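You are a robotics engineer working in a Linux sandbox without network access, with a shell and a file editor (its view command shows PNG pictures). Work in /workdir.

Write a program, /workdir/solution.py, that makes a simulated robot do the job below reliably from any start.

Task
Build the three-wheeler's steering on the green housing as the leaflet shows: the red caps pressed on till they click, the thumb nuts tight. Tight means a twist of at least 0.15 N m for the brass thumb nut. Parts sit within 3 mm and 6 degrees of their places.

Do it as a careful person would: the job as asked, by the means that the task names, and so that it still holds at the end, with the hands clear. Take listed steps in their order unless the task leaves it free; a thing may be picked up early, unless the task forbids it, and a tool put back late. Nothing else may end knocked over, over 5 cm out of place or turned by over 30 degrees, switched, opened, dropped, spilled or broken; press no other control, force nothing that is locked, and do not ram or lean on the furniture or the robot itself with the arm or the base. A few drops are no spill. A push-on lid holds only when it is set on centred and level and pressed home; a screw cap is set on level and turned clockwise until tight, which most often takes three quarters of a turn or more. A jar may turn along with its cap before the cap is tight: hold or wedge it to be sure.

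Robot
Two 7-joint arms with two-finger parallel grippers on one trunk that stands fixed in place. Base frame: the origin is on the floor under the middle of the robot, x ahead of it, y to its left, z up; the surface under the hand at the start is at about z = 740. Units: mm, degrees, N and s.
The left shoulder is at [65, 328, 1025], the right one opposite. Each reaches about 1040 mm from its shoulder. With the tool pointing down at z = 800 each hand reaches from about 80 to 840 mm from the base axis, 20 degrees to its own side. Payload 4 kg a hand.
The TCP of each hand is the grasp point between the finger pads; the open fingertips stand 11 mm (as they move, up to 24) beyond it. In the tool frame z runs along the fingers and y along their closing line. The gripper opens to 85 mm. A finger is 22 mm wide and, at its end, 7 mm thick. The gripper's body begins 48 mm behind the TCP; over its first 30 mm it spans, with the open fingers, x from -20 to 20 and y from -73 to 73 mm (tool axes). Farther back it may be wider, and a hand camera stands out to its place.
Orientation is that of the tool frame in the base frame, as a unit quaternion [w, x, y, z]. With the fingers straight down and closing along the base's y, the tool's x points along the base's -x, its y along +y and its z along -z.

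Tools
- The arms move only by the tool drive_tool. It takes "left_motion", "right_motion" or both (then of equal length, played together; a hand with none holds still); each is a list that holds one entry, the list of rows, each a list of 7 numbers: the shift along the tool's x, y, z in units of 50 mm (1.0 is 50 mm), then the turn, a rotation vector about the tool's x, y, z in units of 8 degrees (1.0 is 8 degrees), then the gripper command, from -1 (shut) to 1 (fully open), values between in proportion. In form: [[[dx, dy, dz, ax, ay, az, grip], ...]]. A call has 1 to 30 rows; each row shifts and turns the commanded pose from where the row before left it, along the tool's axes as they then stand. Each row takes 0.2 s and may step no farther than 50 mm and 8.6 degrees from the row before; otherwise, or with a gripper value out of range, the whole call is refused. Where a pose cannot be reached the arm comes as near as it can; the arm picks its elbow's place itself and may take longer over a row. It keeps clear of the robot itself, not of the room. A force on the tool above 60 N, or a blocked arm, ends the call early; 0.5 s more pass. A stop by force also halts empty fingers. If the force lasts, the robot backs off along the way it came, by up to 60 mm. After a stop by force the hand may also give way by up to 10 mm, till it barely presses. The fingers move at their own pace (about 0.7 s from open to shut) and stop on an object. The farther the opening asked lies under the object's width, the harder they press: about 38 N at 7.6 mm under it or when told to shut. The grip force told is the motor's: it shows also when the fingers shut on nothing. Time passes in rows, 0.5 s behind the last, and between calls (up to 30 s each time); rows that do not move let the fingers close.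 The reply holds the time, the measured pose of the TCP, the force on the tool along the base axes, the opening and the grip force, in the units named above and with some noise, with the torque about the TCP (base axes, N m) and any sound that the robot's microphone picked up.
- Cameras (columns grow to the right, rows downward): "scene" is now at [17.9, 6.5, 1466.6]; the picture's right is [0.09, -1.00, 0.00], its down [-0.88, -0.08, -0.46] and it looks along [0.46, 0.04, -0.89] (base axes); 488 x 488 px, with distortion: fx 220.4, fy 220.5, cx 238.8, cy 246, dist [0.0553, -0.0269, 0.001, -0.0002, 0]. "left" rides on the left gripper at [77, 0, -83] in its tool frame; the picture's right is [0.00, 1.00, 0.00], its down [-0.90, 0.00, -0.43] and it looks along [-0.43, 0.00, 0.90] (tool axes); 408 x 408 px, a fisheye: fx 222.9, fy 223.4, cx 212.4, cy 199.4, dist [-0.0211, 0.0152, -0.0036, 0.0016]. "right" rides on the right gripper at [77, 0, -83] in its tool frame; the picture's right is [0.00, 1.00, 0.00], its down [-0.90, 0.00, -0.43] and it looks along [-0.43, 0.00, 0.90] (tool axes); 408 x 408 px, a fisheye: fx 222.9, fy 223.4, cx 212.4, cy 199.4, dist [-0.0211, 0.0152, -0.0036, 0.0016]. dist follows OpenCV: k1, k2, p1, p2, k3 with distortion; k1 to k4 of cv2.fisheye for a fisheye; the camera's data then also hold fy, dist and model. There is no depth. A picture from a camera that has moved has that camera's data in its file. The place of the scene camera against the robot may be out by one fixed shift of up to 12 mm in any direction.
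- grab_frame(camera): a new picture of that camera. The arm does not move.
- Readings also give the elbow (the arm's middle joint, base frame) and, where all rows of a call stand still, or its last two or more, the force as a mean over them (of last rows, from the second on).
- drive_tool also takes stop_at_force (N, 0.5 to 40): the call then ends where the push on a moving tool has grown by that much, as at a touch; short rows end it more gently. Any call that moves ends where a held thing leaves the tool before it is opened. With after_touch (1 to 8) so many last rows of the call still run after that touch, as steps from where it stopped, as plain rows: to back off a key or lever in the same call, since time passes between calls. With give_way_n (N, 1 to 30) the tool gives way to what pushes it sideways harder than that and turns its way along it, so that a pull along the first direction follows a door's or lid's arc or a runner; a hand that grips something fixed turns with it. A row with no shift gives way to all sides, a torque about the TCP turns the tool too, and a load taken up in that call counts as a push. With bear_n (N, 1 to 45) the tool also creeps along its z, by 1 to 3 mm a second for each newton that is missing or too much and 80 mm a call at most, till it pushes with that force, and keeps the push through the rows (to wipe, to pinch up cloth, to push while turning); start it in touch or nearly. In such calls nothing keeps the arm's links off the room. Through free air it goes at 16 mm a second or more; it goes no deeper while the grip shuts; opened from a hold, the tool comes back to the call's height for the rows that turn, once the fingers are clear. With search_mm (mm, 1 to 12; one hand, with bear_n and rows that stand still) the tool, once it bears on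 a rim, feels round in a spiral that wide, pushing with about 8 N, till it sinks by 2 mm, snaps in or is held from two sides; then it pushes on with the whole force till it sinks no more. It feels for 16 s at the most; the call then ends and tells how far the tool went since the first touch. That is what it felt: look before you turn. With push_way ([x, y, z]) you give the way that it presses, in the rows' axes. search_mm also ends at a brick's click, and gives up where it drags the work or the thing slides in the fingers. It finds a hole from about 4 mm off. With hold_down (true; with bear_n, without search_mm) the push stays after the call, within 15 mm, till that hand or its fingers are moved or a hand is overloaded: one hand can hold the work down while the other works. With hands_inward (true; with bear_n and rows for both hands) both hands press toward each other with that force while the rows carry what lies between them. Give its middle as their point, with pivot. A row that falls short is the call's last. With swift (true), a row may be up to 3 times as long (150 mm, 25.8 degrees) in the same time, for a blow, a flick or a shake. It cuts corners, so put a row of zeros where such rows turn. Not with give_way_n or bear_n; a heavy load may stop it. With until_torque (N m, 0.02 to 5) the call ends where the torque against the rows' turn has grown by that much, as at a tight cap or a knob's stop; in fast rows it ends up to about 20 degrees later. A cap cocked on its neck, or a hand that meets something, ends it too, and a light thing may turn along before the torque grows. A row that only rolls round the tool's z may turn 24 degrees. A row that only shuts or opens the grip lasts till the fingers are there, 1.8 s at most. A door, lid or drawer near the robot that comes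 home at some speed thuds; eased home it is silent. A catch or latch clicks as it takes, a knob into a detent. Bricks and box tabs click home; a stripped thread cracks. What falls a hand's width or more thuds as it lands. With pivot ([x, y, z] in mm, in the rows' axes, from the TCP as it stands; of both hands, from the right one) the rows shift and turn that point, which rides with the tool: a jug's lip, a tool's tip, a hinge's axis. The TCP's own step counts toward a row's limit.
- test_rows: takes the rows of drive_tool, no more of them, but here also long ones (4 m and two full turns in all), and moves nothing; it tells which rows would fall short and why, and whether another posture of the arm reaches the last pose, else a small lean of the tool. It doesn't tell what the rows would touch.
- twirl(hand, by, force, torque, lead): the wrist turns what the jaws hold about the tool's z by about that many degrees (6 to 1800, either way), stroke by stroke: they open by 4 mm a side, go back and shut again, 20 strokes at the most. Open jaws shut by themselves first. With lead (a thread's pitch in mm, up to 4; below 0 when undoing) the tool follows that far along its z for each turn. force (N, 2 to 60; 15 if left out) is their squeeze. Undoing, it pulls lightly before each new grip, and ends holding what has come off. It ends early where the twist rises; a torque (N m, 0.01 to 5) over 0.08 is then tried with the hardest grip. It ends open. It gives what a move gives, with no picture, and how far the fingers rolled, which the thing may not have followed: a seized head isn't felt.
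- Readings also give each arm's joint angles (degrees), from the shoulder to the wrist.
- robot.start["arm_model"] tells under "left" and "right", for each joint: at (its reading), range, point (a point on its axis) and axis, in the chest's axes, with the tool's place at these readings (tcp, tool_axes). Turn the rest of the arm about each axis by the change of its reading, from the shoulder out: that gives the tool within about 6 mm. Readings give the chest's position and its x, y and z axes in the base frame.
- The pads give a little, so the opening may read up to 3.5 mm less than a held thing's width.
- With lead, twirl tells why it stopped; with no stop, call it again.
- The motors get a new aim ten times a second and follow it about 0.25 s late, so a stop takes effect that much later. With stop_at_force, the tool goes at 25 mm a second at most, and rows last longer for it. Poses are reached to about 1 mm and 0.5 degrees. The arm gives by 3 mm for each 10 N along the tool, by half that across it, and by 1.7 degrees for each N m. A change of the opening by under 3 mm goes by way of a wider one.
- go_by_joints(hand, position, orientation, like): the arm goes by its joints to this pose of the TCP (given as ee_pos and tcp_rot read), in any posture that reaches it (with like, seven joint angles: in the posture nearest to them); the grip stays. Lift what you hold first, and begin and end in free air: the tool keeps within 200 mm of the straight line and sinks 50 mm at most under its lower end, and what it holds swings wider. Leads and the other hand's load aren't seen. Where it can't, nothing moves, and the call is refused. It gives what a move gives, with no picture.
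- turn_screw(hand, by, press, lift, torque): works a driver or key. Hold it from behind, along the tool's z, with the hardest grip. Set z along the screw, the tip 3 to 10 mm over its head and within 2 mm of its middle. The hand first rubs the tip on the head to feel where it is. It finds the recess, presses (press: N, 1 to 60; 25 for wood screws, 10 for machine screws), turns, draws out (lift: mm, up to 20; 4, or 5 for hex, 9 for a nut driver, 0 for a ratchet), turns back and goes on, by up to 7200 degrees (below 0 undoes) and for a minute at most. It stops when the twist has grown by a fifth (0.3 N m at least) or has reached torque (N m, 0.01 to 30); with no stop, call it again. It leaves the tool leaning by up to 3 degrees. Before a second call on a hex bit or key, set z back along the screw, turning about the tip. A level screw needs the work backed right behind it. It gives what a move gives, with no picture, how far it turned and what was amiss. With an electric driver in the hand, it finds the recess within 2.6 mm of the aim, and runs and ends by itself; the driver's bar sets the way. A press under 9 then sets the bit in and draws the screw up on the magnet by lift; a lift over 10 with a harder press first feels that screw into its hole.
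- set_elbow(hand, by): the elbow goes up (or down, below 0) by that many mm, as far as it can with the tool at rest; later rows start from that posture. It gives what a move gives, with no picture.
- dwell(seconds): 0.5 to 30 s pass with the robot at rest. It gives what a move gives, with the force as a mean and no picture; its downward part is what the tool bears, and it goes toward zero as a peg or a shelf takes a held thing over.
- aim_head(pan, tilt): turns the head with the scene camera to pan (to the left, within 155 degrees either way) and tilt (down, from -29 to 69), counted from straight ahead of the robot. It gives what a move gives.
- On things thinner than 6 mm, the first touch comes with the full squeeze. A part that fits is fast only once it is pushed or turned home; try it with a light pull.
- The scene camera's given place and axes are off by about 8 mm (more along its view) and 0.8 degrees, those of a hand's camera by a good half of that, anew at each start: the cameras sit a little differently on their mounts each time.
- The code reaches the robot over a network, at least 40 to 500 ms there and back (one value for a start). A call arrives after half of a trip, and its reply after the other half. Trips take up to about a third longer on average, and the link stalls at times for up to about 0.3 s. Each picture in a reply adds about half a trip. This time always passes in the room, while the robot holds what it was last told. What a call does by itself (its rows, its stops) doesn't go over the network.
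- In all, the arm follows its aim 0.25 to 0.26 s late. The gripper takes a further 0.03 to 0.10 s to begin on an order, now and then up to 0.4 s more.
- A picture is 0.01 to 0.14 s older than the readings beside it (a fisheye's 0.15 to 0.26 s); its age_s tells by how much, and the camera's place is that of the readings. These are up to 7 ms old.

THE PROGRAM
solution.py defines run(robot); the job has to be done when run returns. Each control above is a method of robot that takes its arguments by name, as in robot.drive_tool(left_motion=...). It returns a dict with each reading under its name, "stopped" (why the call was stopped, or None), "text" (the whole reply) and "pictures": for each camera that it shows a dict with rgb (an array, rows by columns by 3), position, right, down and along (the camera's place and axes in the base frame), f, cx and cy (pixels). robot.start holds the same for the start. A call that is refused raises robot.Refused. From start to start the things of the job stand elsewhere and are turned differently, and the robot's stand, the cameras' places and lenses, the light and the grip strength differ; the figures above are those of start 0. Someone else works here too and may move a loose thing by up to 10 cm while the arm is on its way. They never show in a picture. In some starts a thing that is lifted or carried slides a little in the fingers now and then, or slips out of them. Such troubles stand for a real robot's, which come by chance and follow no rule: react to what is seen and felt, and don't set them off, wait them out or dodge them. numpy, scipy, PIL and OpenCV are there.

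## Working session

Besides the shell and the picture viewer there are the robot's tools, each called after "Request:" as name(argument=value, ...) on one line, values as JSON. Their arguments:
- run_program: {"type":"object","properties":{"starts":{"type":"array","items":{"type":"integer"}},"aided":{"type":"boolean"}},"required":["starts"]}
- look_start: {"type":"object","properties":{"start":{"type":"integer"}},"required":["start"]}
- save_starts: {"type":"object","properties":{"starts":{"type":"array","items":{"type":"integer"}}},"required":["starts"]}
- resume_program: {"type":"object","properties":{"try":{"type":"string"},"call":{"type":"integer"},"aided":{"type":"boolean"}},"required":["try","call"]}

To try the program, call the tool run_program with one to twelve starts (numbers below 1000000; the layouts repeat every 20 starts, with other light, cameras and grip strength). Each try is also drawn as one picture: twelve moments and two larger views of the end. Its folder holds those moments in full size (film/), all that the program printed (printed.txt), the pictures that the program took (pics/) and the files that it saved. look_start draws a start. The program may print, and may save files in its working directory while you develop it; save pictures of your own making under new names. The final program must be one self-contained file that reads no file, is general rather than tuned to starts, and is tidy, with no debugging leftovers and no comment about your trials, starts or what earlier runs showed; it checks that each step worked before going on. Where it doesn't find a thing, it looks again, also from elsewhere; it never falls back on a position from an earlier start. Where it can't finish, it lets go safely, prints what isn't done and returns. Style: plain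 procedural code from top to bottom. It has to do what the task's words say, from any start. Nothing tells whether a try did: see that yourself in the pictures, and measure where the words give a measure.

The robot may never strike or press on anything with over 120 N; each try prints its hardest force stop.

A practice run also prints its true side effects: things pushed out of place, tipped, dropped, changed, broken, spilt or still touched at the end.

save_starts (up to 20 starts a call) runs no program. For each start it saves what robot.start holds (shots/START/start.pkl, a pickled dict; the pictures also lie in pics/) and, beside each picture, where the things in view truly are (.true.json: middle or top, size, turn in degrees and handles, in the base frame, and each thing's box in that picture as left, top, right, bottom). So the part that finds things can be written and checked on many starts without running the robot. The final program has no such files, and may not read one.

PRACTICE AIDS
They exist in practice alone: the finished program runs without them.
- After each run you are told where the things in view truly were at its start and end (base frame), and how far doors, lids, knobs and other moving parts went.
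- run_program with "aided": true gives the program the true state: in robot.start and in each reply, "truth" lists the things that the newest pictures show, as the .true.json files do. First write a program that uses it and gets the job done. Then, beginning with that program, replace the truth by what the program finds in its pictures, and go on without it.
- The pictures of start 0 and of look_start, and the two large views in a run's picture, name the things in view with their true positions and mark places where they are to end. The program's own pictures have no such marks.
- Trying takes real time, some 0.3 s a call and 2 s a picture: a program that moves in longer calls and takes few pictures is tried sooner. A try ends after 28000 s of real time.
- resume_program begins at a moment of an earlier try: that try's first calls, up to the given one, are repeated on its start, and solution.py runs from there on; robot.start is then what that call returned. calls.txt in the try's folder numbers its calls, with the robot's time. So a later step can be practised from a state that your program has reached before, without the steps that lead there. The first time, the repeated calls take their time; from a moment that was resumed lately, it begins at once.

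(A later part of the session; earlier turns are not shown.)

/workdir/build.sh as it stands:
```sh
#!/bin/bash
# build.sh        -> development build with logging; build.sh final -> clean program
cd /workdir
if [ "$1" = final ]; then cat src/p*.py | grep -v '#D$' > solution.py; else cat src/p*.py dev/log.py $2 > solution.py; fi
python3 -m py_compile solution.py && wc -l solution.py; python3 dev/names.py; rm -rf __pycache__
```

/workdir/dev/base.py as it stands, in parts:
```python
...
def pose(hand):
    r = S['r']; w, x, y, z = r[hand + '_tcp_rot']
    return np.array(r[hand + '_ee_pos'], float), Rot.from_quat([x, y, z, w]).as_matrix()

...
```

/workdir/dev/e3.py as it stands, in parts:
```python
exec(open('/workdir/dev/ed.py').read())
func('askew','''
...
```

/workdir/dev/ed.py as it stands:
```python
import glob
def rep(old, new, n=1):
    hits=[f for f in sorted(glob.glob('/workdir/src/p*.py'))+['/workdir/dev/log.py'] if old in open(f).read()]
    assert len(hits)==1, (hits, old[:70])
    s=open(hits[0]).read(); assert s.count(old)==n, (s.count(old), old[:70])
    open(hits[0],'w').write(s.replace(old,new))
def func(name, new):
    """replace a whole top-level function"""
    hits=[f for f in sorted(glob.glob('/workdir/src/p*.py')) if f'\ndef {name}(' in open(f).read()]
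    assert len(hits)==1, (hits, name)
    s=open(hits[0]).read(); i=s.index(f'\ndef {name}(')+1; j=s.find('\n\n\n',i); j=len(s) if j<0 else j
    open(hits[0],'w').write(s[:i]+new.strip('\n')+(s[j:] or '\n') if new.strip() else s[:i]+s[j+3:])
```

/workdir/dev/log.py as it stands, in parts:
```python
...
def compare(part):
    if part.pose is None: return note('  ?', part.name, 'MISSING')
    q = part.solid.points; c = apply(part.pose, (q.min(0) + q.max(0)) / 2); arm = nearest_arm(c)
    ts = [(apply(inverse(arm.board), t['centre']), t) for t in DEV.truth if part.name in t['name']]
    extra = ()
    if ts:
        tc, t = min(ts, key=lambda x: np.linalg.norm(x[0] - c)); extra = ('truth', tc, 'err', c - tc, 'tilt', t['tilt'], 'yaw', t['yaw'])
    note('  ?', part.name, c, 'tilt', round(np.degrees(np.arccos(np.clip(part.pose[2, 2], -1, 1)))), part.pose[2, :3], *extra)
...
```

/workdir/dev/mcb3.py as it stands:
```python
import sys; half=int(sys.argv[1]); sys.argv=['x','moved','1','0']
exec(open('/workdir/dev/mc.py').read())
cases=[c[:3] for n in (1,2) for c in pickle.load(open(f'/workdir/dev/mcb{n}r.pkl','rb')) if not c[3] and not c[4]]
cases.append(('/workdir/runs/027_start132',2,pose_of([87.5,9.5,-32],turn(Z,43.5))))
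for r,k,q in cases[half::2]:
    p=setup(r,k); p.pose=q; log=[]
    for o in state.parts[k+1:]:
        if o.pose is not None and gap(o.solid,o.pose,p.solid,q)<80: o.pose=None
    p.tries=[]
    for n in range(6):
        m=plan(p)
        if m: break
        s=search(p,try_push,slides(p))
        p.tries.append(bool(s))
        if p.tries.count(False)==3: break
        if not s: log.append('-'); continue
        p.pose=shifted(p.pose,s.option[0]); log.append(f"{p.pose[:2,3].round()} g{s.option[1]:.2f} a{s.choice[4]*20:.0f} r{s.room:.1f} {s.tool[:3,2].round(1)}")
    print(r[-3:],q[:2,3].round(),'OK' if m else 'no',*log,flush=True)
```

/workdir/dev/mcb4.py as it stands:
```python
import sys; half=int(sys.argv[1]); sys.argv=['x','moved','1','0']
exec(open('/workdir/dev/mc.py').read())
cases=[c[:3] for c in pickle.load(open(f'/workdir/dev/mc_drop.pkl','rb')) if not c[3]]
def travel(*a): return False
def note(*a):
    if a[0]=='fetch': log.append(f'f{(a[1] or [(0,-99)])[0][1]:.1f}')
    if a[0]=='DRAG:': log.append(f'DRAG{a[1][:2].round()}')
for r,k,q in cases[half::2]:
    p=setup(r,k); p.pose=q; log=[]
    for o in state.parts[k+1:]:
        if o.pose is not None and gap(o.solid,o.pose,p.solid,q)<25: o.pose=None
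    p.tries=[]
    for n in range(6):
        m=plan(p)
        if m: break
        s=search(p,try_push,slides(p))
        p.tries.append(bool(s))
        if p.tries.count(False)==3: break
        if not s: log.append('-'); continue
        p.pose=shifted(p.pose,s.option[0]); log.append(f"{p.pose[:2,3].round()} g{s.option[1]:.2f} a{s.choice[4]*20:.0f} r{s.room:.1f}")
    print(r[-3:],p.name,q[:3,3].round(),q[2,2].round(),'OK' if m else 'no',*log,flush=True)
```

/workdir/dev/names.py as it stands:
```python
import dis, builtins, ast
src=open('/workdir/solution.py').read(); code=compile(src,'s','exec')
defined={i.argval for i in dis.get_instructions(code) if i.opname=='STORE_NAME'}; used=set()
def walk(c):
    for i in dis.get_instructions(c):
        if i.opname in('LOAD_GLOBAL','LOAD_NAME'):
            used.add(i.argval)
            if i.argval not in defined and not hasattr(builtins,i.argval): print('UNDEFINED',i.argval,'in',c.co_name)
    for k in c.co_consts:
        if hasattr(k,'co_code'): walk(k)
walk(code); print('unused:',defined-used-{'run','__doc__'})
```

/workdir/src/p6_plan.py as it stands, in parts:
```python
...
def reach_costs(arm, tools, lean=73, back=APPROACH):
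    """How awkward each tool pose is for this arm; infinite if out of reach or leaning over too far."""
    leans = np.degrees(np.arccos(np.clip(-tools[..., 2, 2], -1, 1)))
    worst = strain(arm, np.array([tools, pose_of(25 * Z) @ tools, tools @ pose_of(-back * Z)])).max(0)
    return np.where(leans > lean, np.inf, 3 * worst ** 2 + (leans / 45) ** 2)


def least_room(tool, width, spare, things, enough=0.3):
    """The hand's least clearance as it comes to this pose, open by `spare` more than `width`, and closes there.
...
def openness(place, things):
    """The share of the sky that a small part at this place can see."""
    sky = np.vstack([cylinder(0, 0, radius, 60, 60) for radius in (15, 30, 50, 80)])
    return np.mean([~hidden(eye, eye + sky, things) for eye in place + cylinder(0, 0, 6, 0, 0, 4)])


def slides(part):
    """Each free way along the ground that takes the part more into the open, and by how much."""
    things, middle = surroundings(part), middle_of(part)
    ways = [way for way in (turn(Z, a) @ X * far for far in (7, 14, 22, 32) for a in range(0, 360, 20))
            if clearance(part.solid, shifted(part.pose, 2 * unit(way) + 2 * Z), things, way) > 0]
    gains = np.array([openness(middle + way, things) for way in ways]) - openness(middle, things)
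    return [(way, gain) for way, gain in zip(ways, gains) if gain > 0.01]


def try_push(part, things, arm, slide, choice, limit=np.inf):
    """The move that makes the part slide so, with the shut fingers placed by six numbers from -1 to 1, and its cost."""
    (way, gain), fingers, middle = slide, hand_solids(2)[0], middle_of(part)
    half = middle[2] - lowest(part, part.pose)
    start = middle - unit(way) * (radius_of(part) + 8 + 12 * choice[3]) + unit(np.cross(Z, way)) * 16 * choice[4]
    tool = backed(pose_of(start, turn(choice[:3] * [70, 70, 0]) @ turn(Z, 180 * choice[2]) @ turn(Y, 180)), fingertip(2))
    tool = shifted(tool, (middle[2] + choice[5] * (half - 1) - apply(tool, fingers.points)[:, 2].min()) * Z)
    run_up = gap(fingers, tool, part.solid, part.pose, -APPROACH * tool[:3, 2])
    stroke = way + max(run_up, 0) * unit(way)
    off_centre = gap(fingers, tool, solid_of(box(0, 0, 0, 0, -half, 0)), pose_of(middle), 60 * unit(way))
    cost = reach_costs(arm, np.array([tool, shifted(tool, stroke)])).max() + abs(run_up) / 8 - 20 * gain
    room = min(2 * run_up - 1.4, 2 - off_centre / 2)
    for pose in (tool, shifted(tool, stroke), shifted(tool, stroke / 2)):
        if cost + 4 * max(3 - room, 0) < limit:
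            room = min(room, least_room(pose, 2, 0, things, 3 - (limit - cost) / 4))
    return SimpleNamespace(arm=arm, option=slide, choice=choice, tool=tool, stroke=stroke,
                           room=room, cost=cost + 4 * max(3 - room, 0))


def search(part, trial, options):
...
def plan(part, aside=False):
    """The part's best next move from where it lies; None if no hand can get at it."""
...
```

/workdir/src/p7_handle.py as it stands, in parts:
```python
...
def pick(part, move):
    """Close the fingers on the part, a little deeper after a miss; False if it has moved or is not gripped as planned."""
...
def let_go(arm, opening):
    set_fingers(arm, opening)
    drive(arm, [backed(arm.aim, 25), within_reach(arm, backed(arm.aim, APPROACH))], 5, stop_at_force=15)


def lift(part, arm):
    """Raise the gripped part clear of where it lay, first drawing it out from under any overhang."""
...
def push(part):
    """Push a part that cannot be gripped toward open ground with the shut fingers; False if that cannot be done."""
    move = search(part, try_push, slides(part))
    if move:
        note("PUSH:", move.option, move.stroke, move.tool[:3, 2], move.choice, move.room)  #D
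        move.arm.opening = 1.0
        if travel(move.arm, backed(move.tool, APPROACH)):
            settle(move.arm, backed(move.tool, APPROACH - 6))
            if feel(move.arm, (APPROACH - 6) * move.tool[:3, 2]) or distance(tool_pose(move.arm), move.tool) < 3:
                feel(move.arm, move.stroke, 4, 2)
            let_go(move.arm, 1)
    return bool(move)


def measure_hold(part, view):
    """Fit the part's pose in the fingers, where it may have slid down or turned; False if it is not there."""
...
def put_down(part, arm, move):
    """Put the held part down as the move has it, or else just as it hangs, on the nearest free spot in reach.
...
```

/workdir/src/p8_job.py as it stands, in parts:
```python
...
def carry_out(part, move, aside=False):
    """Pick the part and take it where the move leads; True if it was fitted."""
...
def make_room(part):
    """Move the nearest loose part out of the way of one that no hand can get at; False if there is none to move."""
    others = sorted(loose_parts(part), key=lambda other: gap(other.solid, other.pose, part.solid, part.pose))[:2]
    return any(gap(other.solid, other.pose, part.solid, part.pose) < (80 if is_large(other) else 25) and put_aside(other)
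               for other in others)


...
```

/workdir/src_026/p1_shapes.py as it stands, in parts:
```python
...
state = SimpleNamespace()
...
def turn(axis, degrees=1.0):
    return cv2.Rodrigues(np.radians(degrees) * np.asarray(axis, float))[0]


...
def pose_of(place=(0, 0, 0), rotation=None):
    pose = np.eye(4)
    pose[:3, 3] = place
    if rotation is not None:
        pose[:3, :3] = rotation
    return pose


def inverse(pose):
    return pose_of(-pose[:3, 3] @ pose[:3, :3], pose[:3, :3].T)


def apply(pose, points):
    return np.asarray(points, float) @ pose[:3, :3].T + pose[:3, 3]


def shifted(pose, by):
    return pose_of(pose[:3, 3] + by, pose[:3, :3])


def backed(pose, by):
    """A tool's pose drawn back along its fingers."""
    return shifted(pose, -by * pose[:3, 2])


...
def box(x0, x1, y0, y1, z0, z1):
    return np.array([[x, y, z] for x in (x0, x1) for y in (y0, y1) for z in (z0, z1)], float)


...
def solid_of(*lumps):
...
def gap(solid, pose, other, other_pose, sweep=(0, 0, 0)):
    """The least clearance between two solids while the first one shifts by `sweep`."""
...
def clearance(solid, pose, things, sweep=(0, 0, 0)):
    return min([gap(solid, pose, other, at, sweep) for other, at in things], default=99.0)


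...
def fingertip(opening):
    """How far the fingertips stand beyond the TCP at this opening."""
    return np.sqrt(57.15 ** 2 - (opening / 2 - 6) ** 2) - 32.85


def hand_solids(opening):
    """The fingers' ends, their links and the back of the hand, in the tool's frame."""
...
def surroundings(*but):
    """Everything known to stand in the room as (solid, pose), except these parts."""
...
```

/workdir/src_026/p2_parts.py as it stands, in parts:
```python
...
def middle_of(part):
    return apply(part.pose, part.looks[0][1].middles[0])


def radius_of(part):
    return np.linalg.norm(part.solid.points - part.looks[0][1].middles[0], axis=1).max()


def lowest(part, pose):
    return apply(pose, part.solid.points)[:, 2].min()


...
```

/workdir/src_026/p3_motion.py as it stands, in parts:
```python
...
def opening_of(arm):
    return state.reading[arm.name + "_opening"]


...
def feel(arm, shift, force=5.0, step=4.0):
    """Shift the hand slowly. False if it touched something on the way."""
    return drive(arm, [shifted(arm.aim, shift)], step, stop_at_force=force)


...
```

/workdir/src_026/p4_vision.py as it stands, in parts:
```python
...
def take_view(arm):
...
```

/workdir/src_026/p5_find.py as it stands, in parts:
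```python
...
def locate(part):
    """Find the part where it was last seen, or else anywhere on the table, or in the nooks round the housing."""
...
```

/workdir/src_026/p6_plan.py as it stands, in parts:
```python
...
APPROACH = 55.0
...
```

```bash
cd /workdir; sleep 120; cat /tmp/o1 /tmp/o2 | sed 's/  */ /g' | cut -c1-200
```

```text
132 [72. 5.] OK - [76. -1.] g0.04 a9 r1.2 [-0.3 -0.8 -0.6] [79. 5.] g0.08 a-16 r0.1 [-0.3 0.8 -0.5]
108 [ 65. -36.] OK [ 90. -15.] g0.01 a-19 r2.3 [-0.1 0.2 -1. ]
123 [81. 7.] OK -
126 [ 70. -28.] OK [94. -7.] g0.23 a-14 r1.4 [ 0. 0.8 -0.6]
122 [ 67. -353.] OK
126 [68. 10.] OK -
126 [ 65. -14.] OK [76. -5.] g0.07 a-17 r0.4 [ 0. 0.8 -0.6] - - [101. 15.] g0.55 a-20 r-0.8 [-0. 0.8 -0.6]
123 [86. 7.] OK [92. 39.] g0.40 a-20 r1.7 [-0.2 -0.3 -0.9]
122 [ 84. -289.] OK
123 [ 70. -25.] OK [ 91. -18.] g0.27 a-15 r1.4 [ 0. 0.6 -0.8]
t53 bush [-14. -50. 2.] 1.0 OK f0.1 f0.1 f1.8 [-18. -72.] g0.04 a-15 r1.8
t44 nut [-5. 7. 6.] -1.0 no f-5.1 f-4.5 f-1.8 - f-5.0 f-4.5 f-1.6 - f-5.1 f-5.0 f-3.4
t56 nut [ -30. -101. -34.] -1.0 no f-8.0 f-8.4 f-2.3 - f-8.4 f-8.5 f-8.7 - f-8.3 f-8.6 f-2.6
t41 cap [-43. -97. -34.] -1.0 OK f-1.1 f-0.5 f0.7 [ -37. -128.] g0.10 a-16 r0.7 f2.9
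t41 cap [ -33. -112. -34.] -1.0 OK f-1.1 f-1.0 f1.6 [ -37. -106.] g0.11 a20 r1.6 f-1.1 f-1.4 f1.0 [ -40. -100.] g0.05 a20 r0.9 f-2.9 f-1.4 f-1.9 - f-1.6 f-1.0 f-1.6 - f-1.9 f-1.2
t40 nut [-32. 45. 6.] 1.0 no f-5.1 f-5.2 f-99.0 - f-3.6 f-3.3 f-99.0 - f-5.1 f-3.6 f-99.0
t50 nut [ 9. -71. -34.] -1.0 no f-11.0 f-11.6 f-5.8 - f-11.5 f-11.6 f-8.6 - f-11.5 f-11.0 f-13.2
t49 nut [ -6. 92. -34.] 1.0 no f-6.5 f-7.3 f-8.0 - f-6.6 f-6.8 f-8.1 - f-6.4 f-6.6 f-7.3
t50 bush [-13. 69. -38.] 1.0 OK f-0.4 f-0.4 f-2.1 - f-0.2
t53 nut [ 32. 96. -34.] 1.0 no f-5.5 f-5.9 f-5.7 - f-6.5 f-6.0 f-7.3 - f-6.0 f-6.1 f-3.6
t40 plate [ 80. -49. -36.] 1.0 OK f-0.8 f-0.5 f-2.2 - f-0.7 f-1.0 f-2.2 - f-0.4
126 [78. -0.] OK - [77. -7.] g0.02 a20 r1.2 [-0.2 -0.2 -1. ] [88. 2.] g0.22 a-15 r0.2 [-0.1 0.9 -0.5]
126 [75. -6.] OK [79. -0.] g0.04 a-12 r1.0 [-0.1 0.9 -0.5] [76. 14.] g0.02 a-20 r0.4 [-0.2 0.6 -0.8]
136 [75. 11.] OK [79. 5.] g0.01 a18 r1.2 [-0. -0.8 -0.6] - - [99. -3.] g0.49 a15 r-1.1 [-0.2 -0.8 -0.5]
126 [79. 10.] OK [104. -11.] g0.51 a18 r0.5 [ 0. -0.8 -0.6]
132 [ 64. -35.] OK - - [ 94. -24.] g0.20 a-20 r-1.1 [-0.1 0.5 -0.9]
123 [78. 2.] no - -
123 [ 78. -10.] OK
123 [78. 4.] OK [81. -2.] g0.08 a12 r0.9 [-0.1 -0.8 -0.6] - [ 79. -16.] g0.02 a20 r1.9 [-0.2 -0.2 -1. ]
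132 [67. 11.] OK - - [74. -1.] g0.05 a15 r0.4 [-0.3 -0.7 -0.6]
132 [88. 10.] OK [82. 41.] g0.31 a-20 r1.5 [ 0. 0. -1.]
t59 cap [-51. -85. -34.] 1.0 OK f-4.1 f-1.7 f2.6 [-46. -89.] g0.01 a-13 r2.6 f-3.5 f-5.8 f1.4 [-42. -96.] g0.04 a-15 r1.4 f-6.9 f-6.4 f-2.7 - f-6.7 f-4.5 f-0.0 [ -36. -127.] g0.09 a-14 r-0.0 f2.8
t50 nut [-14. 87. -34.] -1.0 no f-6.4 f-7.1 f-11.0 - f-6.8 f-6.5 f-8.0 - f-6.5 f-7.0 f-10.4
t45 nut [-31. 71. -34.] 1.0 no f-10.7 f-12.5 f-4.7 - f-10.7 f-10.9 f-2.7 - f-10.8 f-11.2 f-2.6
t49 nut [-5. -7. 12.] 0.0 OK f-0.9 f-4.5 f-1.2 - f0.3
t52 cap [-54. -44. 6.] -1.0 no f-1.2 f-1.1 f-0.7 - f-1.1 f-1.1 f0.3 [-43. -53.] g0.04 a-18 r0.3 f-2.9 f-2.6 f-1.2 - f-2.9 f-2.6 f-1.6
t45 cap [-33. 91. -33.] 0.0 no f-6.4 f-6.5 f-4.6 - f-6.3 f-6.9 f-0.9 - f-6.5 f-6.7 f-2.0
t44 cap [-47. -87. -33.] 0.0 OK f-1.1 f-0.9 f1.8 [-40. -99.] g0.04 a-15 r1.8 f1.0
```

```bash
cd /workdir && export OMP_NUM_THREADS=1 OPENBLAS_NUM_THREADS=1 && kill -- -$(cat /tmp/bash_jobs.1000/f2975aedacaf/pid) 2>/dev/null; cat > /tmp/e.py <<'E'
exec(open('dev/ed.py').read())
func('slides','''def slides(part):
    """Each free way along the ground that takes the part more into the open: a frame amid the part
    with its x along that way, the way's length and the openness gained."""
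    things, middle, ways = surroundings(part), middle_of(part), []
    now = openness(middle, things)
    for heading, far in product(range(0, 360, 20), (7, 14, 22, 32)):
        way = turn(Z, heading) @ X
        if clearance(part.solid, shifted(part.pose, 2 * way + 2 * Z), things, far * way) > 0:
            ways.append((pose_of(middle, turn(Z, heading)), far, openness(middle + far * way, things) - now))
    return [way for way in ways if way[2] > 0.025]
''')
func('try_push','''def try_push(part, things, arm, slide, choice, limit=np.inf):
    """The move that makes the part slide so, with the shut fingers placed by six numbers from -1 to 1, and its cost."""
    (frame, far, gain), fingers = slide, hand_solids(2)[0]
    half = frame[2, 3] - lowest(part, part.pose)
    roll, behind, aside, above = choice[2:6] * [180, 12, 16, half - 1]
    rotation = turn([*choice[:2], 0], 70) @ turn(Z, roll) @ turn(Y, 180)
    tool = backed(frame @ pose_of([-radius_of(part) - 8 - behind, aside, 0], rotation), fingertip(2))
    tool = shifted(tool, (frame[2, 3] + above - apply(tool, fingers.points)[:, 2].min()) * Z)
    run_up = gap(fingers, tool, part.solid, part.pose, -APPROACH * tool[:3, 2])
    stroke = (far + max(run_up, 0)) * frame[:3, 0]
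    off_centre = gap(fingers, tool, solid_of(box(-60, 60, 0, 0, -half, half / 2)), frame)
    cost = reach_costs(arm, np.array([tool, shifted(tool, stroke)])).max() + abs(run_up) / 8 + off_centre / 2 - 15 * gain ** 0.5
    room = min(2 * run_up - 1.4, 4 - off_centre)
    for share in (0, 1, 0.5):
        if cost + 8 * max(1.5 - room, 0) < limit:
            room = min(room, least_room(shifted(tool, share * stroke), 2, 0, things, 1.5 - (limit - cost) / 8))
    return SimpleNamespace(arm=arm, option=slide, choice=choice, tool=tool, stroke=stroke,
                           room=room, cost=cost + 8 * max(1.5 - room, 0))
''')
rep('move.option, move.stroke','move.option[1:], move.stroke')
E
python3 /tmp/e.py
for f in dev/mcb3.py dev/mcb4.py; do sed -i "s/shifted(p.pose,s.option\[0\])/shifted(p.pose,s.option[1]*s.option[0][:3,0])/; s/g{s.option\[1\]/g{s.option[2]/; s/choice\[4\]\*20/choice[4]*16/" $f; done
sed -i "s/^for r,k,q in cases\[half::2\]:/for r,k,q in [c for c in cases if c[1] not in (11,12,10)][half::2]:/" dev/mcb4.py
(python3 dev/mcb3.py 0; python3 dev/mcb4.py 0) > /tmp/o1 2>&1 & (python3 dev/mcb3.py 1; python3 dev/mcb4.py 1) > /tmp/o2 2>&1; wait; cat /tmp/o1 /tmp/o2 | sed 's/  */ /g' | cut -c1-200
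```

```text
Still running in the background as job /tmp/bash_jobs.1000/878f982ef433 (pid 11697).
```

```bash
cd /workdir; cat /tmp/o1 /tmp/o2 | sed 's/  */ /g' | cut -c1-200
```

```text
132 [72. 5.] OK - [76. -1.] g0.04 a10 r0.2 [-0.3 -0.7 -0.7] -
108 [ 65. -36.] OK - [ 86. -28.] g0.09 a-16 r-0.3 [-0.2 0.3 -0.9]
123 [81. 7.] OK [86. 2.] g0.11 a7 r1.0 [-0.2 -0.8 -0.6] [82. 24.] g0.05 a-15 r1.6 [-0.1 -0.2 -1. ]
126 [ 70. -28.] OK [94. -7.] g0.23 a-16 r0.8 [-0. 0.5 -0.9]
122 [ 67. -353.] OK
126 [68. 10.] OK [75. -2.] g0.05 a10 r0.7 [-0.2 -0.8 -0.5] - [79. -8.] g0.08 a9 r0.3 [-0.2 -0.9 -0.5] [82. -2.] g0.05 a-10 r0.4 [-0.1 0.8 -0.6]
126 [ 65. -14.] OK - - [76. -5.] g0.07 a-14 r-1.1 [-0.1 0.6 -0.8] [79. 8.] g0.04 a-16 r-0.6 [-0.2 0.8 -0.5]
123 [86. 7.] OK [102. -21.] g0.38 a15 r0.9 [-0.2 -0.6 -0.8]
122 [ 84. -289.] OK
123 [ 70. -25.] OK [ 87. -11.] g0.13 a-11 r1.5 [ 0. 0.8 -0.6]
t53 bush [-14. -50. 2.] 1.0 OK f0.1 f0.1 f1.6 [-20. -82.] g0.08 a-11 r1.6
t41 cap [-43. -97. -34.] -1.0 OK f-1.1 f-0.5 f0.9 [ -37. -128.] g0.10 a-14 r0.9 f2.9
t52 cap [-54. -44. 6.] -1.0 no f-1.2 f-1.1 f0.6 [-43. -53.] g0.04 a-14 r0.6 f-3.1 f-2.5 f-3.4 - f-2.9 f-2.6 f0.1 [-44. -46.] g0.03 a-12 r0.1 f-1.9 f-1.8 f-4.0 - f-1.8 f-1.9 f-3.7
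t44 cap [-47. -87. -33.] 0.0 OK f-1.1 f-0.9 f1.6 [-40. -99.] g0.04 a-11 r1.6 f1.0
t41 cap [-18. -95. -33.] 0.0 no f-7.5 f-7.0 f-7.6 - f-7.3 f-7.0 f-7.1 - f-7.3 f-7.0 f-7.3
126 [78. -0.] OK - -
126 [75. -6.] OK [79. -0.] g0.04 a-9 r1.0 [-0.1 0.9 -0.5] - [82. -6.] g0.09 a1 r-0.4 [-0.2 -0.9 -0.5] [85. 8.] g0.07 a-15 r1.5 [-0.1 0.8 -0.5]
136 [75. 11.] OK [82. -1.] g0.09 a7 r1.4 [-0.1 -0.9 -0.5] [ 84. -15.] g0.09 a16 r0.4 [-0.2 -0.8 -0.6]
126 [79. 10.] OK [83. 4.] g0.04 a2 r1.6 [-0.1 -0.7 -0.7] [86. -2.] g0.09 a4 r1.5 [-0.1 -0.9 -0.5] [ 81. -34.] g0.21 a15 r1.5 [-0.2 -0.3 -0.9]
132 [ 64. -35.] no - -
123 [78. 2.] OK - [ 81. -12.] g0.09 a16 r-0.3 [-0.2 -0.8 -0.5]
123 [ 78. -10.] OK
123 [78. 4.] OK [81. -2.] g0.08 a15 r0.7 [ 0.1 -0.8 -0.6] [85. 4.] g0.09 a-6 r0.8 [-0.1 0.9 -0.5] [ 90. -28.] g0.27 a15 r1.1 [-0.2 -0.4 -0.9]
132 [67. 11.] OK - [73. 7.] g0.03 a16 r-0.1 [-0.1 -0.5 -0.9] [76. 1.] g0.05 a7 r1.2 [-0.3 -0.8 -0.6] -
132 [88. 10.] OK [84. 31.] g0.13 a-13 r1.5 [-0.2 0.5 -0.9]
t59 cap [-51. -85. -34.] 1.0 OK f-4.1 f-1.7 f1.6 [-47. -91.] g0.05 a-8 r1.6 f-1.7 f-2.1 f-0.0 - f-6.5 f-5.6 f-0.8 [-49. -98.] g0.08 a-16 r-0.2 f0.6
t41 cap [ -33. -112. -34.] -1.0 no f-1.1 f-1.0 f1.5 [ -35. -105.] g0.09 a15 r1.5 f-2.2 f-2.0 f1.0 [-36. -98.] g0.03 a16 r1.0 f-5.1 f-7.1 f-2.2 - f-3.5 f-3.8 f-3.2 - f-5.5 f-4.6 f-1.1 [-41. -93.] g0.03
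t45 cap [-33. 91. -33.] 0.0 no f-6.4 f-6.5 f-0.9 - f-6.3 f-6.9 f-5.1 - f-6.5 f-6.7 f-5.3
```

```bash
cd /workdir && kill -- -$(cat /tmp/bash_jobs.1000/878f982ef433/pid) 2>/dev/null; cat > dev/t_tail.py <<'E'

def build():
    rng = np.random.default_rng(int(np.sum(state.robot.start['pictures']['scene']['rgb'])))
    part = state.parts[2]; count = 0
    for n in range(22):
        note("=====", part.name, n)
        if len(part.tries) > 12 or part.tries.count(False) == 3:
            note("TEST: gave up")
            if part is state.parts[1]: break
            part = state.parts[1]
        if not locate(part): note("NOT FOUND"); part.tries.append(False); continue
        compare(part)
        move = plan(part, True)
        if not move: note("NO PLAN"); part.tries.append(make_room(part) or push(part)); continue
        if move.grasp.kind == 'makeshift':
            note("TEST: fetch", move.room, move.choice); carry_out(part, move, True); part.tries.append(True); continue
        note("TEST: free", len(part.tries)); part.tries = []; count += 1
        if count == 4: break
        arm = move.arm
        if not (pick(part, move) and lift(part, arm)): continue
        measure_hold(part, take_view(arm))
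        x = rng.uniform(68, 86); best = []; things = surroundings(part)
        for _ in range(600):
            q = pose_of([x, arm.side * rng.uniform(45, 75), -32], turn(Z, rng.uniform(0, 360))) @ part.turns[rng.integers(8)]
            tool = q @ inverse(part.hold)
            if reach_costs(arm, tool) < 3 and least_room(tool, opening_of(arm), 9, things) > 1: best.append(q)
            if best: break
        put_down(part, arm, SimpleNamespace(rest=best[0], turn=np.eye(4)) if best else None)
        if not best: continue
        s = arm.side; y0 = best[0][1, 3] + s * 30; end = rng.uniform(-5, 25) * s + s * 16; ways = []
        things = surroundings(part)
        for lean, head, roll in product((45, 50, 55, 60), (70, 80, 90), (0, 90, 180, 270)):
            tool = backed(pose_of([x + 3, y0, -30], turn(Z, s * head) @ turn(Y, lean) @ turn(Z, roll) @ turn(Y, 180)), fingertip(2))
            tool = shifted(tool, (-38 - apply(tool, hand_solids(2)[0].points)[:, 2].min()) * Z)
            far = 0
            while far < abs(y0 - end) and reach_costs(arm, shifted(tool, -s * far * Y)) < 5 and least_room(shifted(tool, -s * far * Y), 2, 0, things, -1) > -1: far += 3
            ways.append((far, tool))
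        far, tool = max(ways, key=lambda w: w[0])
        note("TEST: shove", x, y0, end, far)
        if far:
            arm.opening = 1.0
            if travel(arm, backed(tool, APPROACH)):
                feel(arm, APPROACH * tool[:3, 2]); feel(arm, -s * far * Y, 4, 2)
                part.pose[1, 3] = apply(arm.aim, fingertip(2) * Z)[1] - 17 * s
                let_go(arm, 1)
E
./build.sh dev dev/t_tail.py
```

```text
2227 solution.py
unused: {'copy', 'os'}
```

Request:
run_program(starts=[126,123,132,136,127,134,133,122], aided=true)

```text
start 126: the program ran to its end; ended at 307 s after 151 calls; force stops 0; side effects: none; picture: runs/028_start126/film.png
truly, at the start (base frame, mm): white nylon bush middle [516.0, 281.0, 762.0], turned -90.0 degrees; pink wheel knuckle middle [636.0, 421.0, 782.0], turned 18.0 degrees; yellow return block middle [676.0, 3.0, 760.0], turned 6.0 degrees; white nylon bush middle [516.0, -109.0, 762.0], turned -90.0 degrees; pink wheel knuckle middle [624.0, -179.0, 782.0], turned 81.0 degrees; yellow return block middle [678.0, 153.0, 760.0], turned -27.0 degrees; silver track rod middle [726.0, 191.0, 772.0], turned -90.0 degrees; blue clamp plate middle [726.0, -19.0, 766.0], turned -90.0 degrees; orange reflector middle [605.0, -23.0, 766.0], turned -138.0 degrees; red push-on cap middle [516.0, 341.0, 766.0], turned 90.0 degrees; brass thumb nut middle [516.0, 401.0, 766.0], turned 90.0 degrees; red push-on cap middle [516.0, -169.0, 766.0], turned 90.0 degrees; brass thumb nut middle [516.0, -229.0, 766.0], turned 90.0 degrees; green steering housing middle [587.0, 86.0, 811.0], turned -90.0 degrees; steering board middle [616.0, 86.0, 776.0], turned -90.0 degrees
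truly, at the end (base frame, mm): white nylon bush middle [516.0, 281.0, 762.0], turned -90.0 degrees; pink wheel knuckle middle [636.0, 421.0, 782.0], turned 18.0 degrees; yellow return block middle [709.0, 100.0, 760.0], turned 91.0 degrees; white nylon bush middle [516.0, -109.0, 762.0], turned -90.0 degrees; pink wheel knuckle middle [624.0, -179.0, 782.0], turned 81.0 degrees; yellow return block middle [679.0, 154.0, 760.0], turned -29.0 degrees; silver track rod middle [726.0, 191.0, 772.0], turned -90.0 degrees; blue clamp plate middle [726.0, -19.0, 766.0], turned -90.0 degrees; orange reflector middle [605.0, -23.0, 766.0], turned -138.0 degrees; red push-on cap middle [516.0, 341.0, 766.0], turned 90.0 degrees; brass thumb nut middle [516.0, 401.0, 766.0], turned 90.0 degrees; red push-on cap middle [516.0, -169.0, 766.0], turned 90.0 degrees; brass thumb nut middle [516.0, -229.0, 766.0], turned 90.0 degrees; green steering housing middle [587.0, 86.0, 811.0], turned -90.0 degrees; red towel middle [425.0, -659.0, 759.0], its own corners [[329.0, -710.0, 758.0], [354.0, -578.0, 743.0], [364.0, -581.0, 758.0], [449.0, -730.0, 781.0]], 29% lying open; steering board middle [616.0, 86.0, 776.0], turned -90.0 degrees
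Not fitted: reflector, block, block, bush, bush, knuckle, knuckle, rod, cap, cap, plate, nut, nut

start 123: the program ran to its end; ended at 361 s after 154 calls; force stops 0; side effects: none; picture: runs/028_start123/film.png
truly, at the start (base frame, mm): white nylon bush middle [516.0, 281.0, 762.0], turned -90.0 degrees; pink wheel knuckle middle [742.0, 431.0, 777.0], turned -180.0 degrees; yellow return block middle [672.0, 143.0, 760.0], turned 32.0 degrees; white nylon bush middle [516.0, -109.0, 762.0], turned -90.0 degrees; pink wheel knuckle middle [658.0, -205.0, 782.0], turned -62.0 degrees; yellow return block middle [658.0, 23.0, 760.0], turned -99.0 degrees; silver track rod middle [726.0, 191.0, 772.0], turned -90.0 degrees; blue clamp plate middle [726.0, -19.0, 766.0], turned -90.0 degrees; orange reflector middle [478.0, 110.0, 766.0], turned -92.0 degrees; red push-on cap middle [516.0, 341.0, 766.0], turned 90.0 degrees; brass thumb nut middle [516.0, 401.0, 766.0], turned 90.0 degrees; red push-on cap middle [516.0, -169.0, 766.0], turned 90.0 degrees; brass thumb nut middle [516.0, -229.0, 766.0], turned 90.0 degrees; green steering housing middle [587.0, 86.0, 811.0], turned -90.0 degrees; steering board middle [616.0, 86.0, 776.0], turned -90.0 degrees; teal t-shirt middle [726.0, -438.0, 775.0], its own corners (two of the hem, then the upper outer ends) [[731.0, -357.0, 742.0], [749.0, -433.0, 741.0], [628.0, -454.0, 741.0], [799.0, -377.0, 743.0]], the middle of its top edge [674.0, -530.0, 742.0], 17% lying open
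truly, at the end (base frame, mm): white nylon bush middle [516.0, 281.0, 762.0], turned -90.0 degrees; pink wheel knuckle middle [742.0, 431.0, 777.0], turned -180.0 degrees; yellow return block middle [672.0, 143.0, 760.0], turned 32.0 degrees; white nylon bush middle [516.0, -109.0, 762.0], turned -90.0 degrees; pink wheel knuckle middle [658.0, -205.0, 782.0], turned -62.0 degrees; yellow return block middle [664.0, 181.0, 760.0], turned 24.0 degrees; silver track rod middle [726.0, 191.0, 772.0], turned -90.0 degrees; blue clamp plate middle [726.0, -19.0, 766.0], turned -90.0 degrees; orange reflector middle [478.0, 110.0, 766.0], turned -92.0 degrees; red push-on cap middle [516.0, 341.0, 766.0], turned 90.0 degrees; brass thumb nut middle [516.0, 401.0, 766.0], turned 90.0 degrees; red push-on cap middle [516.0, -169.0, 766.0], turned 90.0 degrees; brass thumb nut middle [516.0, -229.0, 766.0], turned 90.0 degrees; green steering housing middle [587.0, 86.0, 811.0], turned -90.0 degrees; red towel middle [425.0, -659.0, 759.0], its own corners [[329.0, -710.0, 758.0], [354.0, -578.0, 743.0], [364.0, -581.0, 758.0], [449.0, -730.0, 781.0]], 29% lying open; steering board middle [616.0, 86.0, 776.0], turned -90.0 degrees
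Not fitted: reflector, block, block, bush, bush, knuckle, knuckle, rod, cap, cap, plate, nut, nut

start 132: the program ran to its end; ended at 318 s after 156 calls; force stops 0; side effects: none; picture: runs/028_start132/film.png
truly, at the start (base frame, mm): white nylon bush middle [516.0, 181.0, 762.0], turned -90.0 degrees; pink wheel knuckle middle [616.0, 159.0, 782.0], turned -57.0 degrees; yellow return block middle [509.0, 357.0, 760.0], turned 4.0 degrees; white nylon bush middle [516.0, -209.0, 762.0], turned -90.0 degrees; pink wheel knuckle middle [881.0, -252.0, 770.0], turned -32.0 degrees; yellow return block middle [678.0, -94.0, 760.0], turned -179.0 degrees; silver track rod middle [689.0, 339.0, 769.0], turned -124.0 degrees; blue clamp plate middle [726.0, -119.0, 766.0], turned -90.0 degrees; orange reflector middle [611.0, -320.0, 766.0], turned 178.0 degrees; red push-on cap middle [516.0, 241.0, 766.0], turned 90.0 degrees; brass thumb nut middle [516.0, 301.0, 766.0], turned 90.0 degrees; red push-on cap middle [516.0, -269.0, 766.0], turned 90.0 degrees; brass thumb nut middle [516.0, -329.0, 766.0], turned 90.0 degrees; green steering housing middle [588.0, -14.0, 811.0], turned -90.0 degrees; steering board middle [616.0, -14.0, 776.0], turned -90.0 degrees
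truly, at the end (base frame, mm): white nylon bush middle [516.0, 181.0, 762.0], turned -90.0 degrees; pink wheel knuckle middle [616.0, 159.0, 782.0], turned -57.0 degrees; yellow return block middle [509.0, 357.0, 760.0], turned 4.0 degrees; white nylon bush middle [516.0, -209.0, 762.0], turned -90.0 degrees; pink wheel knuckle middle [881.0, -252.0, 770.0], turned -32.0 degrees; yellow return block middle [663.0, -78.0, 760.0], turned -177.0 degrees; silver track rod middle [689.0, 339.0, 769.0], turned -124.0 degrees; blue clamp plate middle [726.0, -119.0, 766.0], turned -90.0 degrees; orange reflector middle [611.0, -320.0, 766.0], turned 178.0 degrees; red push-on cap middle [516.0, 241.0, 766.0], turned 90.0 degrees; brass thumb nut middle [516.0, 301.0, 766.0], turned 90.0 degrees; red push-on cap middle [516.0, -269.0, 766.0], turned 90.0 degrees; brass thumb nut middle [516.0, -329.0, 766.0], turned 90.0 degrees
Not fitted: reflector, block, block, bush, bush, knuckle, knuckle, rod, cap, cap, plate, nut, nut

start 136: the program ran to its end; ended at 353 s after 199 calls; force stops 0; side effects: none; picture: runs/028_start136/film.png
truly, at the start (base frame, mm): white nylon bush middle [516.0, 231.0, 762.0], turned -90.0 degrees; pink wheel knuckle middle [626.0, 383.0, 782.0], turned -161.0 degrees; yellow return block middle [442.0, 185.0, 748.0], turned 87.0 degrees; white nylon bush middle [516.0, -159.0, 762.0], turned -90.0 degrees; pink wheel knuckle middle [607.0, -187.0, 782.0], turned -95.0 degrees; yellow return block middle [652.0, -26.0, 760.0], turned -165.0 degrees; silver track rod middle [672.0, 192.0, 770.0], turned -16.0 degrees; blue clamp plate middle [726.0, -69.0, 766.0], turned -90.0 degrees; orange reflector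 middle [442.0, 10.0, 743.0], turned 44.0 degrees; red push-on cap middle [516.0, 291.0, 766.0], turned 90.0 degrees; brass thumb nut middle [516.0, 351.0, 766.0], turned 90.0 degrees; red push-on cap middle [516.0, -219.0, 766.0], turned 90.0 degrees; brass thumb nut middle [516.0, -279.0, 766.0], turned 90.0 degrees; green steering housing middle [587.0, 36.0, 811.0], turned -90.0 degrees; steering board middle [616.0, 36.0, 776.0], turned -90.0 degrees
truly, at the end (base frame, mm): white nylon bush middle [516.0, 231.0, 762.0], turned -90.0 degrees; pink wheel knuckle middle [636.0, 384.0, 782.0], turned -155.0 degrees; yellow return block middle [442.0, 185.0, 748.0], turned 87.0 degrees; white nylon bush middle [516.0, -159.0, 762.0], turned -90.0 degrees; pink wheel knuckle middle [607.0, -187.0, 782.0], turned -95.0 degrees; yellow return block middle [662.0, 105.0, 760.0], turned 60.0 degrees; silver track rod middle [672.0, 192.0, 770.0], turned -16.0 degrees; blue clamp plate middle [726.0, -69.0, 766.0], turned -90.0 degrees; orange reflector middle [442.0, 10.0, 743.0], turned 44.0 degrees; red push-on cap middle [516.0, 291.0, 766.0], turned 90.0 degrees; brass thumb nut middle [516.0, 351.0, 766.0], turned 90.0 degrees; red push-on cap middle [516.0, -219.0, 766.0], turned 90.0 degrees; brass thumb nut middle [516.0, -279.0, 766.0], turned 90.0 degrees; green steering housing middle [588.0, 36.0, 811.0], turned -90.0 degrees; red towel middle [425.0, -709.0, 759.0], its own corners [[329.0, -760.0, 758.0], [354.0, -628.0, 743.0], [364.0, -631.0, 758.0], [449.0, -780.0, 781.0]], 29% lying open
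Not fitted: reflector, block, block, bush, bush, knuckle, knuckle, rod, cap, cap, plate, nut, nut

start 127: the program ran to its end; ended at 333 s after 146 calls; force stops 0; side effects: none; picture: runs/028_start127/film.png
truly, at the start (base frame, mm): white nylon bush middle [516.0, 231.0, 762.0], turned -90.0 degrees; pink wheel knuckle middle [629.0, 496.0, 770.0], turned 145.0 degrees; yellow return block middle [707.0, 255.0, 760.0], turned 13.0 degrees; white nylon bush middle [516.0, -159.0, 762.0], turned -90.0 degrees; pink wheel knuckle middle [711.0, -316.0, 782.0], turned 73.0 degrees; yellow return block middle [637.0, -137.0, 760.0], turned -45.0 degrees; silver track rod middle [726.0, 141.0, 772.0], turned -90.0 degrees; blue clamp plate middle [726.0, -69.0, 766.0], turned -90.0 degrees; orange reflector middle [428.0, -280.0, 754.0], turned 7.0 degrees; red push-on cap middle [516.0, 291.0, 766.0], turned 90.0 degrees; brass thumb nut middle [516.0, 351.0, 766.0], turned 90.0 degrees; red push-on cap middle [516.0, -219.0, 766.0], turned 90.0 degrees; brass thumb nut middle [516.0, -279.0, 766.0], turned 90.0 degrees; green steering housing middle [587.0, 36.0, 811.0], turned -90.0 degrees; steering board middle [616.0, 36.0, 776.0], turned -90.0 degrees
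truly, at the end (base frame, mm): white nylon bush middle [516.0, 231.0, 762.0], turned -90.0 degrees; pink wheel knuckle middle [629.0, 496.0, 770.0], turned 145.0 degrees; yellow return block middle [707.0, 255.0, 760.0], turned 13.0 degrees; white nylon bush middle [516.0, -159.0, 762.0], turned -90.0 degrees; pink wheel knuckle middle [711.0, -316.0, 782.0], turned 73.0 degrees; yellow return block middle [662.0, 104.0, 760.0], turned -172.0 degrees; silver track rod middle [726.0, 141.0, 772.0], turned -90.0 degrees; blue clamp plate middle [726.0, -69.0, 766.0], turned -90.0 degrees; orange reflector middle [428.0, -280.0, 754.0], turned 7.0 degrees; red push-on cap middle [516.0, 291.0, 766.0], turned 90.0 degrees; brass thumb nut middle [516.0, 351.0, 766.0], turned 90.0 degrees; red push-on cap middle [516.0, -219.0, 766.0], turned 90.0 degrees; brass thumb nut middle [516.0, -279.0, 766.0], turned 90.0 degrees; green steering housing middle [587.0, 36.0, 811.0], turned -90.0 degrees; red towel middle [425.0, -709.0, 759.0], its own corners [[329.0, -760.0, 758.0], [354.0, -628.0, 743.0], [364.0, -631.0, 758.0], [449.0, -780.0, 781.0]], 29% lying open
Not fitted: reflector, block, block, bush, bush, knuckle, knuckle, rod, cap, cap, plate, nut, nut

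start 134: the program ran to its end; ended at 1154 s after 524 calls; force stops 0; side effects: none; picture: runs/028_start134/film.png
truly, at the start (base frame, mm): white nylon bush middle [516.0, 181.0, 762.0], turned -90.0 degrees; pink wheel knuckle middle [744.0, 341.0, 777.0], turned -180.0 degrees; yellow return block middle [435.0, -84.0, 748.0], turned -8.0 degrees; white nylon bush middle [516.0, -209.0, 762.0], turned -90.0 degrees; pink wheel knuckle middle [649.0, -263.0, 793.0], turned 178.0 degrees; yellow return block middle [694.0, -402.0, 755.0], turned -57.0 degrees; silver track rod middle [726.0, 91.0, 772.0], turned -90.0 degrees; blue clamp plate middle [726.0, -119.0, 766.0], turned -90.0 degrees; orange reflector middle [790.0, -317.0, 754.0], turned -2.0 degrees; red push-on cap middle [516.0, 241.0, 766.0], turned 90.0 degrees; brass thumb nut middle [516.0, 301.0, 766.0], turned 90.0 degrees; red push-on cap middle [516.0, -269.0, 766.0], turned 90.0 degrees; brass thumb nut middle [516.0, -329.0, 766.0], turned 90.0 degrees; green steering housing middle [588.0, -14.0, 811.0], turned -90.0 degrees; steering board middle [616.0, -14.0, 776.0], turned -90.0 degrees
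truly, at the end (base frame, mm): white nylon bush middle [516.0, 181.0, 762.0], turned -90.0 degrees; pink wheel knuckle middle [744.0, 341.0, 777.0], turned -180.0 degrees; yellow return block middle [435.0, -84.0, 748.0], turned -8.0 degrees; white nylon bush middle [516.0, -209.0, 762.0], turned -90.0 degrees; pink wheel knuckle middle [659.0, -262.0, 783.0], turned -163.0 degrees; yellow return block middle [603.0, -483.0, 748.0], turned -121.0 degrees; silver track rod middle [602.0, 454.0, 750.0], turned -180.0 degrees; blue clamp plate middle [326.0, -11.0, 744.0], turned -90.0 degrees; orange reflector middle [790.0, -317.0, 754.0], turned -2.0 degrees; red push-on cap middle [516.0, 241.0, 766.0], turned 90.0 degrees; brass thumb nut middle [516.0, 301.0, 766.0], turned 90.0 degrees; red push-on cap middle [516.0, -269.0, 766.0], turned 90.0 degrees; brass thumb nut middle [516.0, -329.0, 766.0], turned 90.0 degrees
Not fitted: reflector, block, block, bush, bush, knuckle, knuckle, rod, cap, cap, plate, nut, nut

start 133: the program ran to its end; ended at 370 s after 179 calls; force stops 0; side effects: none; picture: runs/028_start133/film.png
truly, at the start (base frame, mm): white nylon bush middle [566.0, 281.0, 762.0], turned -90.0 degrees; pink wheel knuckle middle [749.0, 412.0, 801.0], turned -26.0 degrees; yellow return block middle [611.0, -22.0, 760.0], turned -83.0 degrees; white nylon bush middle [566.0, -109.0, 762.0], turned -90.0 degrees; pink wheel knuckle middle [669.0, -368.0, 772.0], turned -99.0 degrees; yellow return block middle [502.0, -35.0, 748.0], turned -120.0 degrees; silver track rod middle [604.0, 271.0, 769.0], turned 92.0 degrees; blue clamp plate middle [776.0, -19.0, 766.0], turned -90.0 degrees; orange reflector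 middle [473.0, -115.0, 754.0], turned -73.0 degrees; red push-on cap middle [566.0, 341.0, 766.0], turned 90.0 degrees; brass thumb nut middle [566.0, 401.0, 766.0], turned 90.0 degrees; red push-on cap middle [566.0, -169.0, 766.0], turned 90.0 degrees; brass thumb nut middle [566.0, -229.0, 766.0], turned 90.0 degrees; green steering housing middle [637.0, 86.0, 811.0], turned -90.0 degrees; steering board middle [666.0, 86.0, 776.0], turned -90.0 degrees
truly, at the end (base frame, mm): white nylon bush middle [566.0, 281.0, 762.0], turned -90.0 degrees; pink wheel knuckle middle [749.0, 412.0, 801.0], turned -26.0 degrees; yellow return block middle [611.0, -22.0, 760.0], turned -83.0 degrees; white nylon bush middle [566.0, -109.0, 762.0], turned -90.0 degrees; pink wheel knuckle middle [669.0, -368.0, 772.0], turned -99.0 degrees; yellow return block middle [706.0, 153.0, 760.0], turned -171.0 degrees; silver track rod middle [604.0, 271.0, 769.0], turned 92.0 degrees; blue clamp plate middle [776.0, -19.0, 766.0], turned -90.0 degrees; orange reflector middle [473.0, -115.0, 754.0], turned -73.0 degrees; red push-on cap middle [566.0, 341.0, 766.0], turned 90.0 degrees; brass thumb nut middle [566.0, 401.0, 766.0], turned 90.0 degrees; red push-on cap middle [566.0, -169.0, 766.0], turned 90.0 degrees; brass thumb nut middle [566.0, -229.0, 766.0], turned 90.0 degrees; red towel middle [475.0, -659.0, 759.0], its own corners [[379.0, -710.0, 758.0], [404.0, -578.0, 743.0], [414.0, -581.0, 758.0], [499.0, -730.0, 781.0]], 29% lying open; green steering housing middle [637.0, 86.0, 811.0], turned -90.0 degrees
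Not fitted: reflector, block, block, bush, bush, knuckle, knuckle, rod, cap, cap, plate, nut, nut

start 122: the program ran to its end; ended at 325 s after 151 calls; force stops 0; side effects: none; picture: runs/028_start122/film.png
truly, at the start (base frame, mm): white nylon bush middle [566.0, 231.0, 762.0], turned -90.0 degrees; pink wheel knuckle middle [796.0, 519.0, 769.0], turned -2.0 degrees; yellow return block middle [524.0, 124.0, 760.0], turned -66.0 degrees; white nylon bush middle [566.0, -159.0, 762.0], turned -90.0 degrees; pink wheel knuckle middle [693.0, -306.0, 782.0], turned -7.0 degrees; yellow return block middle [628.0, -281.0, 760.0], turned -90.0 degrees; silver track rod middle [621.0, 457.0, 750.0], turned -18.0 degrees; blue clamp plate middle [776.0, -69.0, 766.0], turned -90.0 degrees; orange reflector middle [470.0, -15.0, 754.0], turned -178.0 degrees; red push-on cap middle [566.0, 291.0, 766.0], turned 90.0 degrees; brass thumb nut middle [566.0, 351.0, 766.0], turned 90.0 degrees; red push-on cap middle [566.0, -219.0, 766.0], turned 90.0 degrees; brass thumb nut middle [566.0, -279.0, 766.0], turned 90.0 degrees; green steering housing middle [638.0, 36.0, 811.0], turned -90.0 degrees; steering board middle [666.0, 36.0, 776.0], turned -90.0 degrees
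truly, at the end (base frame, mm): white nylon bush middle [566.0, 231.0, 762.0], turned -90.0 degrees; pink wheel knuckle middle [796.0, 519.0, 769.0], turned -2.0 degrees; yellow return block middle [524.0, 124.0, 760.0], turned -66.0 degrees; white nylon bush middle [566.0, -159.0, 762.0], turned -90.0 degrees; pink wheel knuckle middle [693.0, -306.0, 782.0], turned -7.0 degrees; yellow return block middle [710.0, 95.0, 760.0], turned 2.0 degrees; silver track rod middle [621.0, 457.0, 750.0], turned -18.0 degrees; blue clamp plate middle [776.0, -69.0, 766.0], turned -90.0 degrees; orange reflector middle [470.0, -15.0, 754.0], turned -178.0 degrees; red push-on cap middle [566.0, 291.0, 766.0], turned 90.0 degrees; brass thumb nut middle [566.0, 351.0, 766.0], turned 90.0 degrees; red push-on cap middle [566.0, -219.0, 766.0], turned 90.0 degrees; brass thumb nut middle [566.0, -279.0, 766.0], turned 90.0 degrees
Not fitted: reflector, block, block, bush, bush, knuckle, knuckle, rod, cap, cap, plate, nut, nut
```

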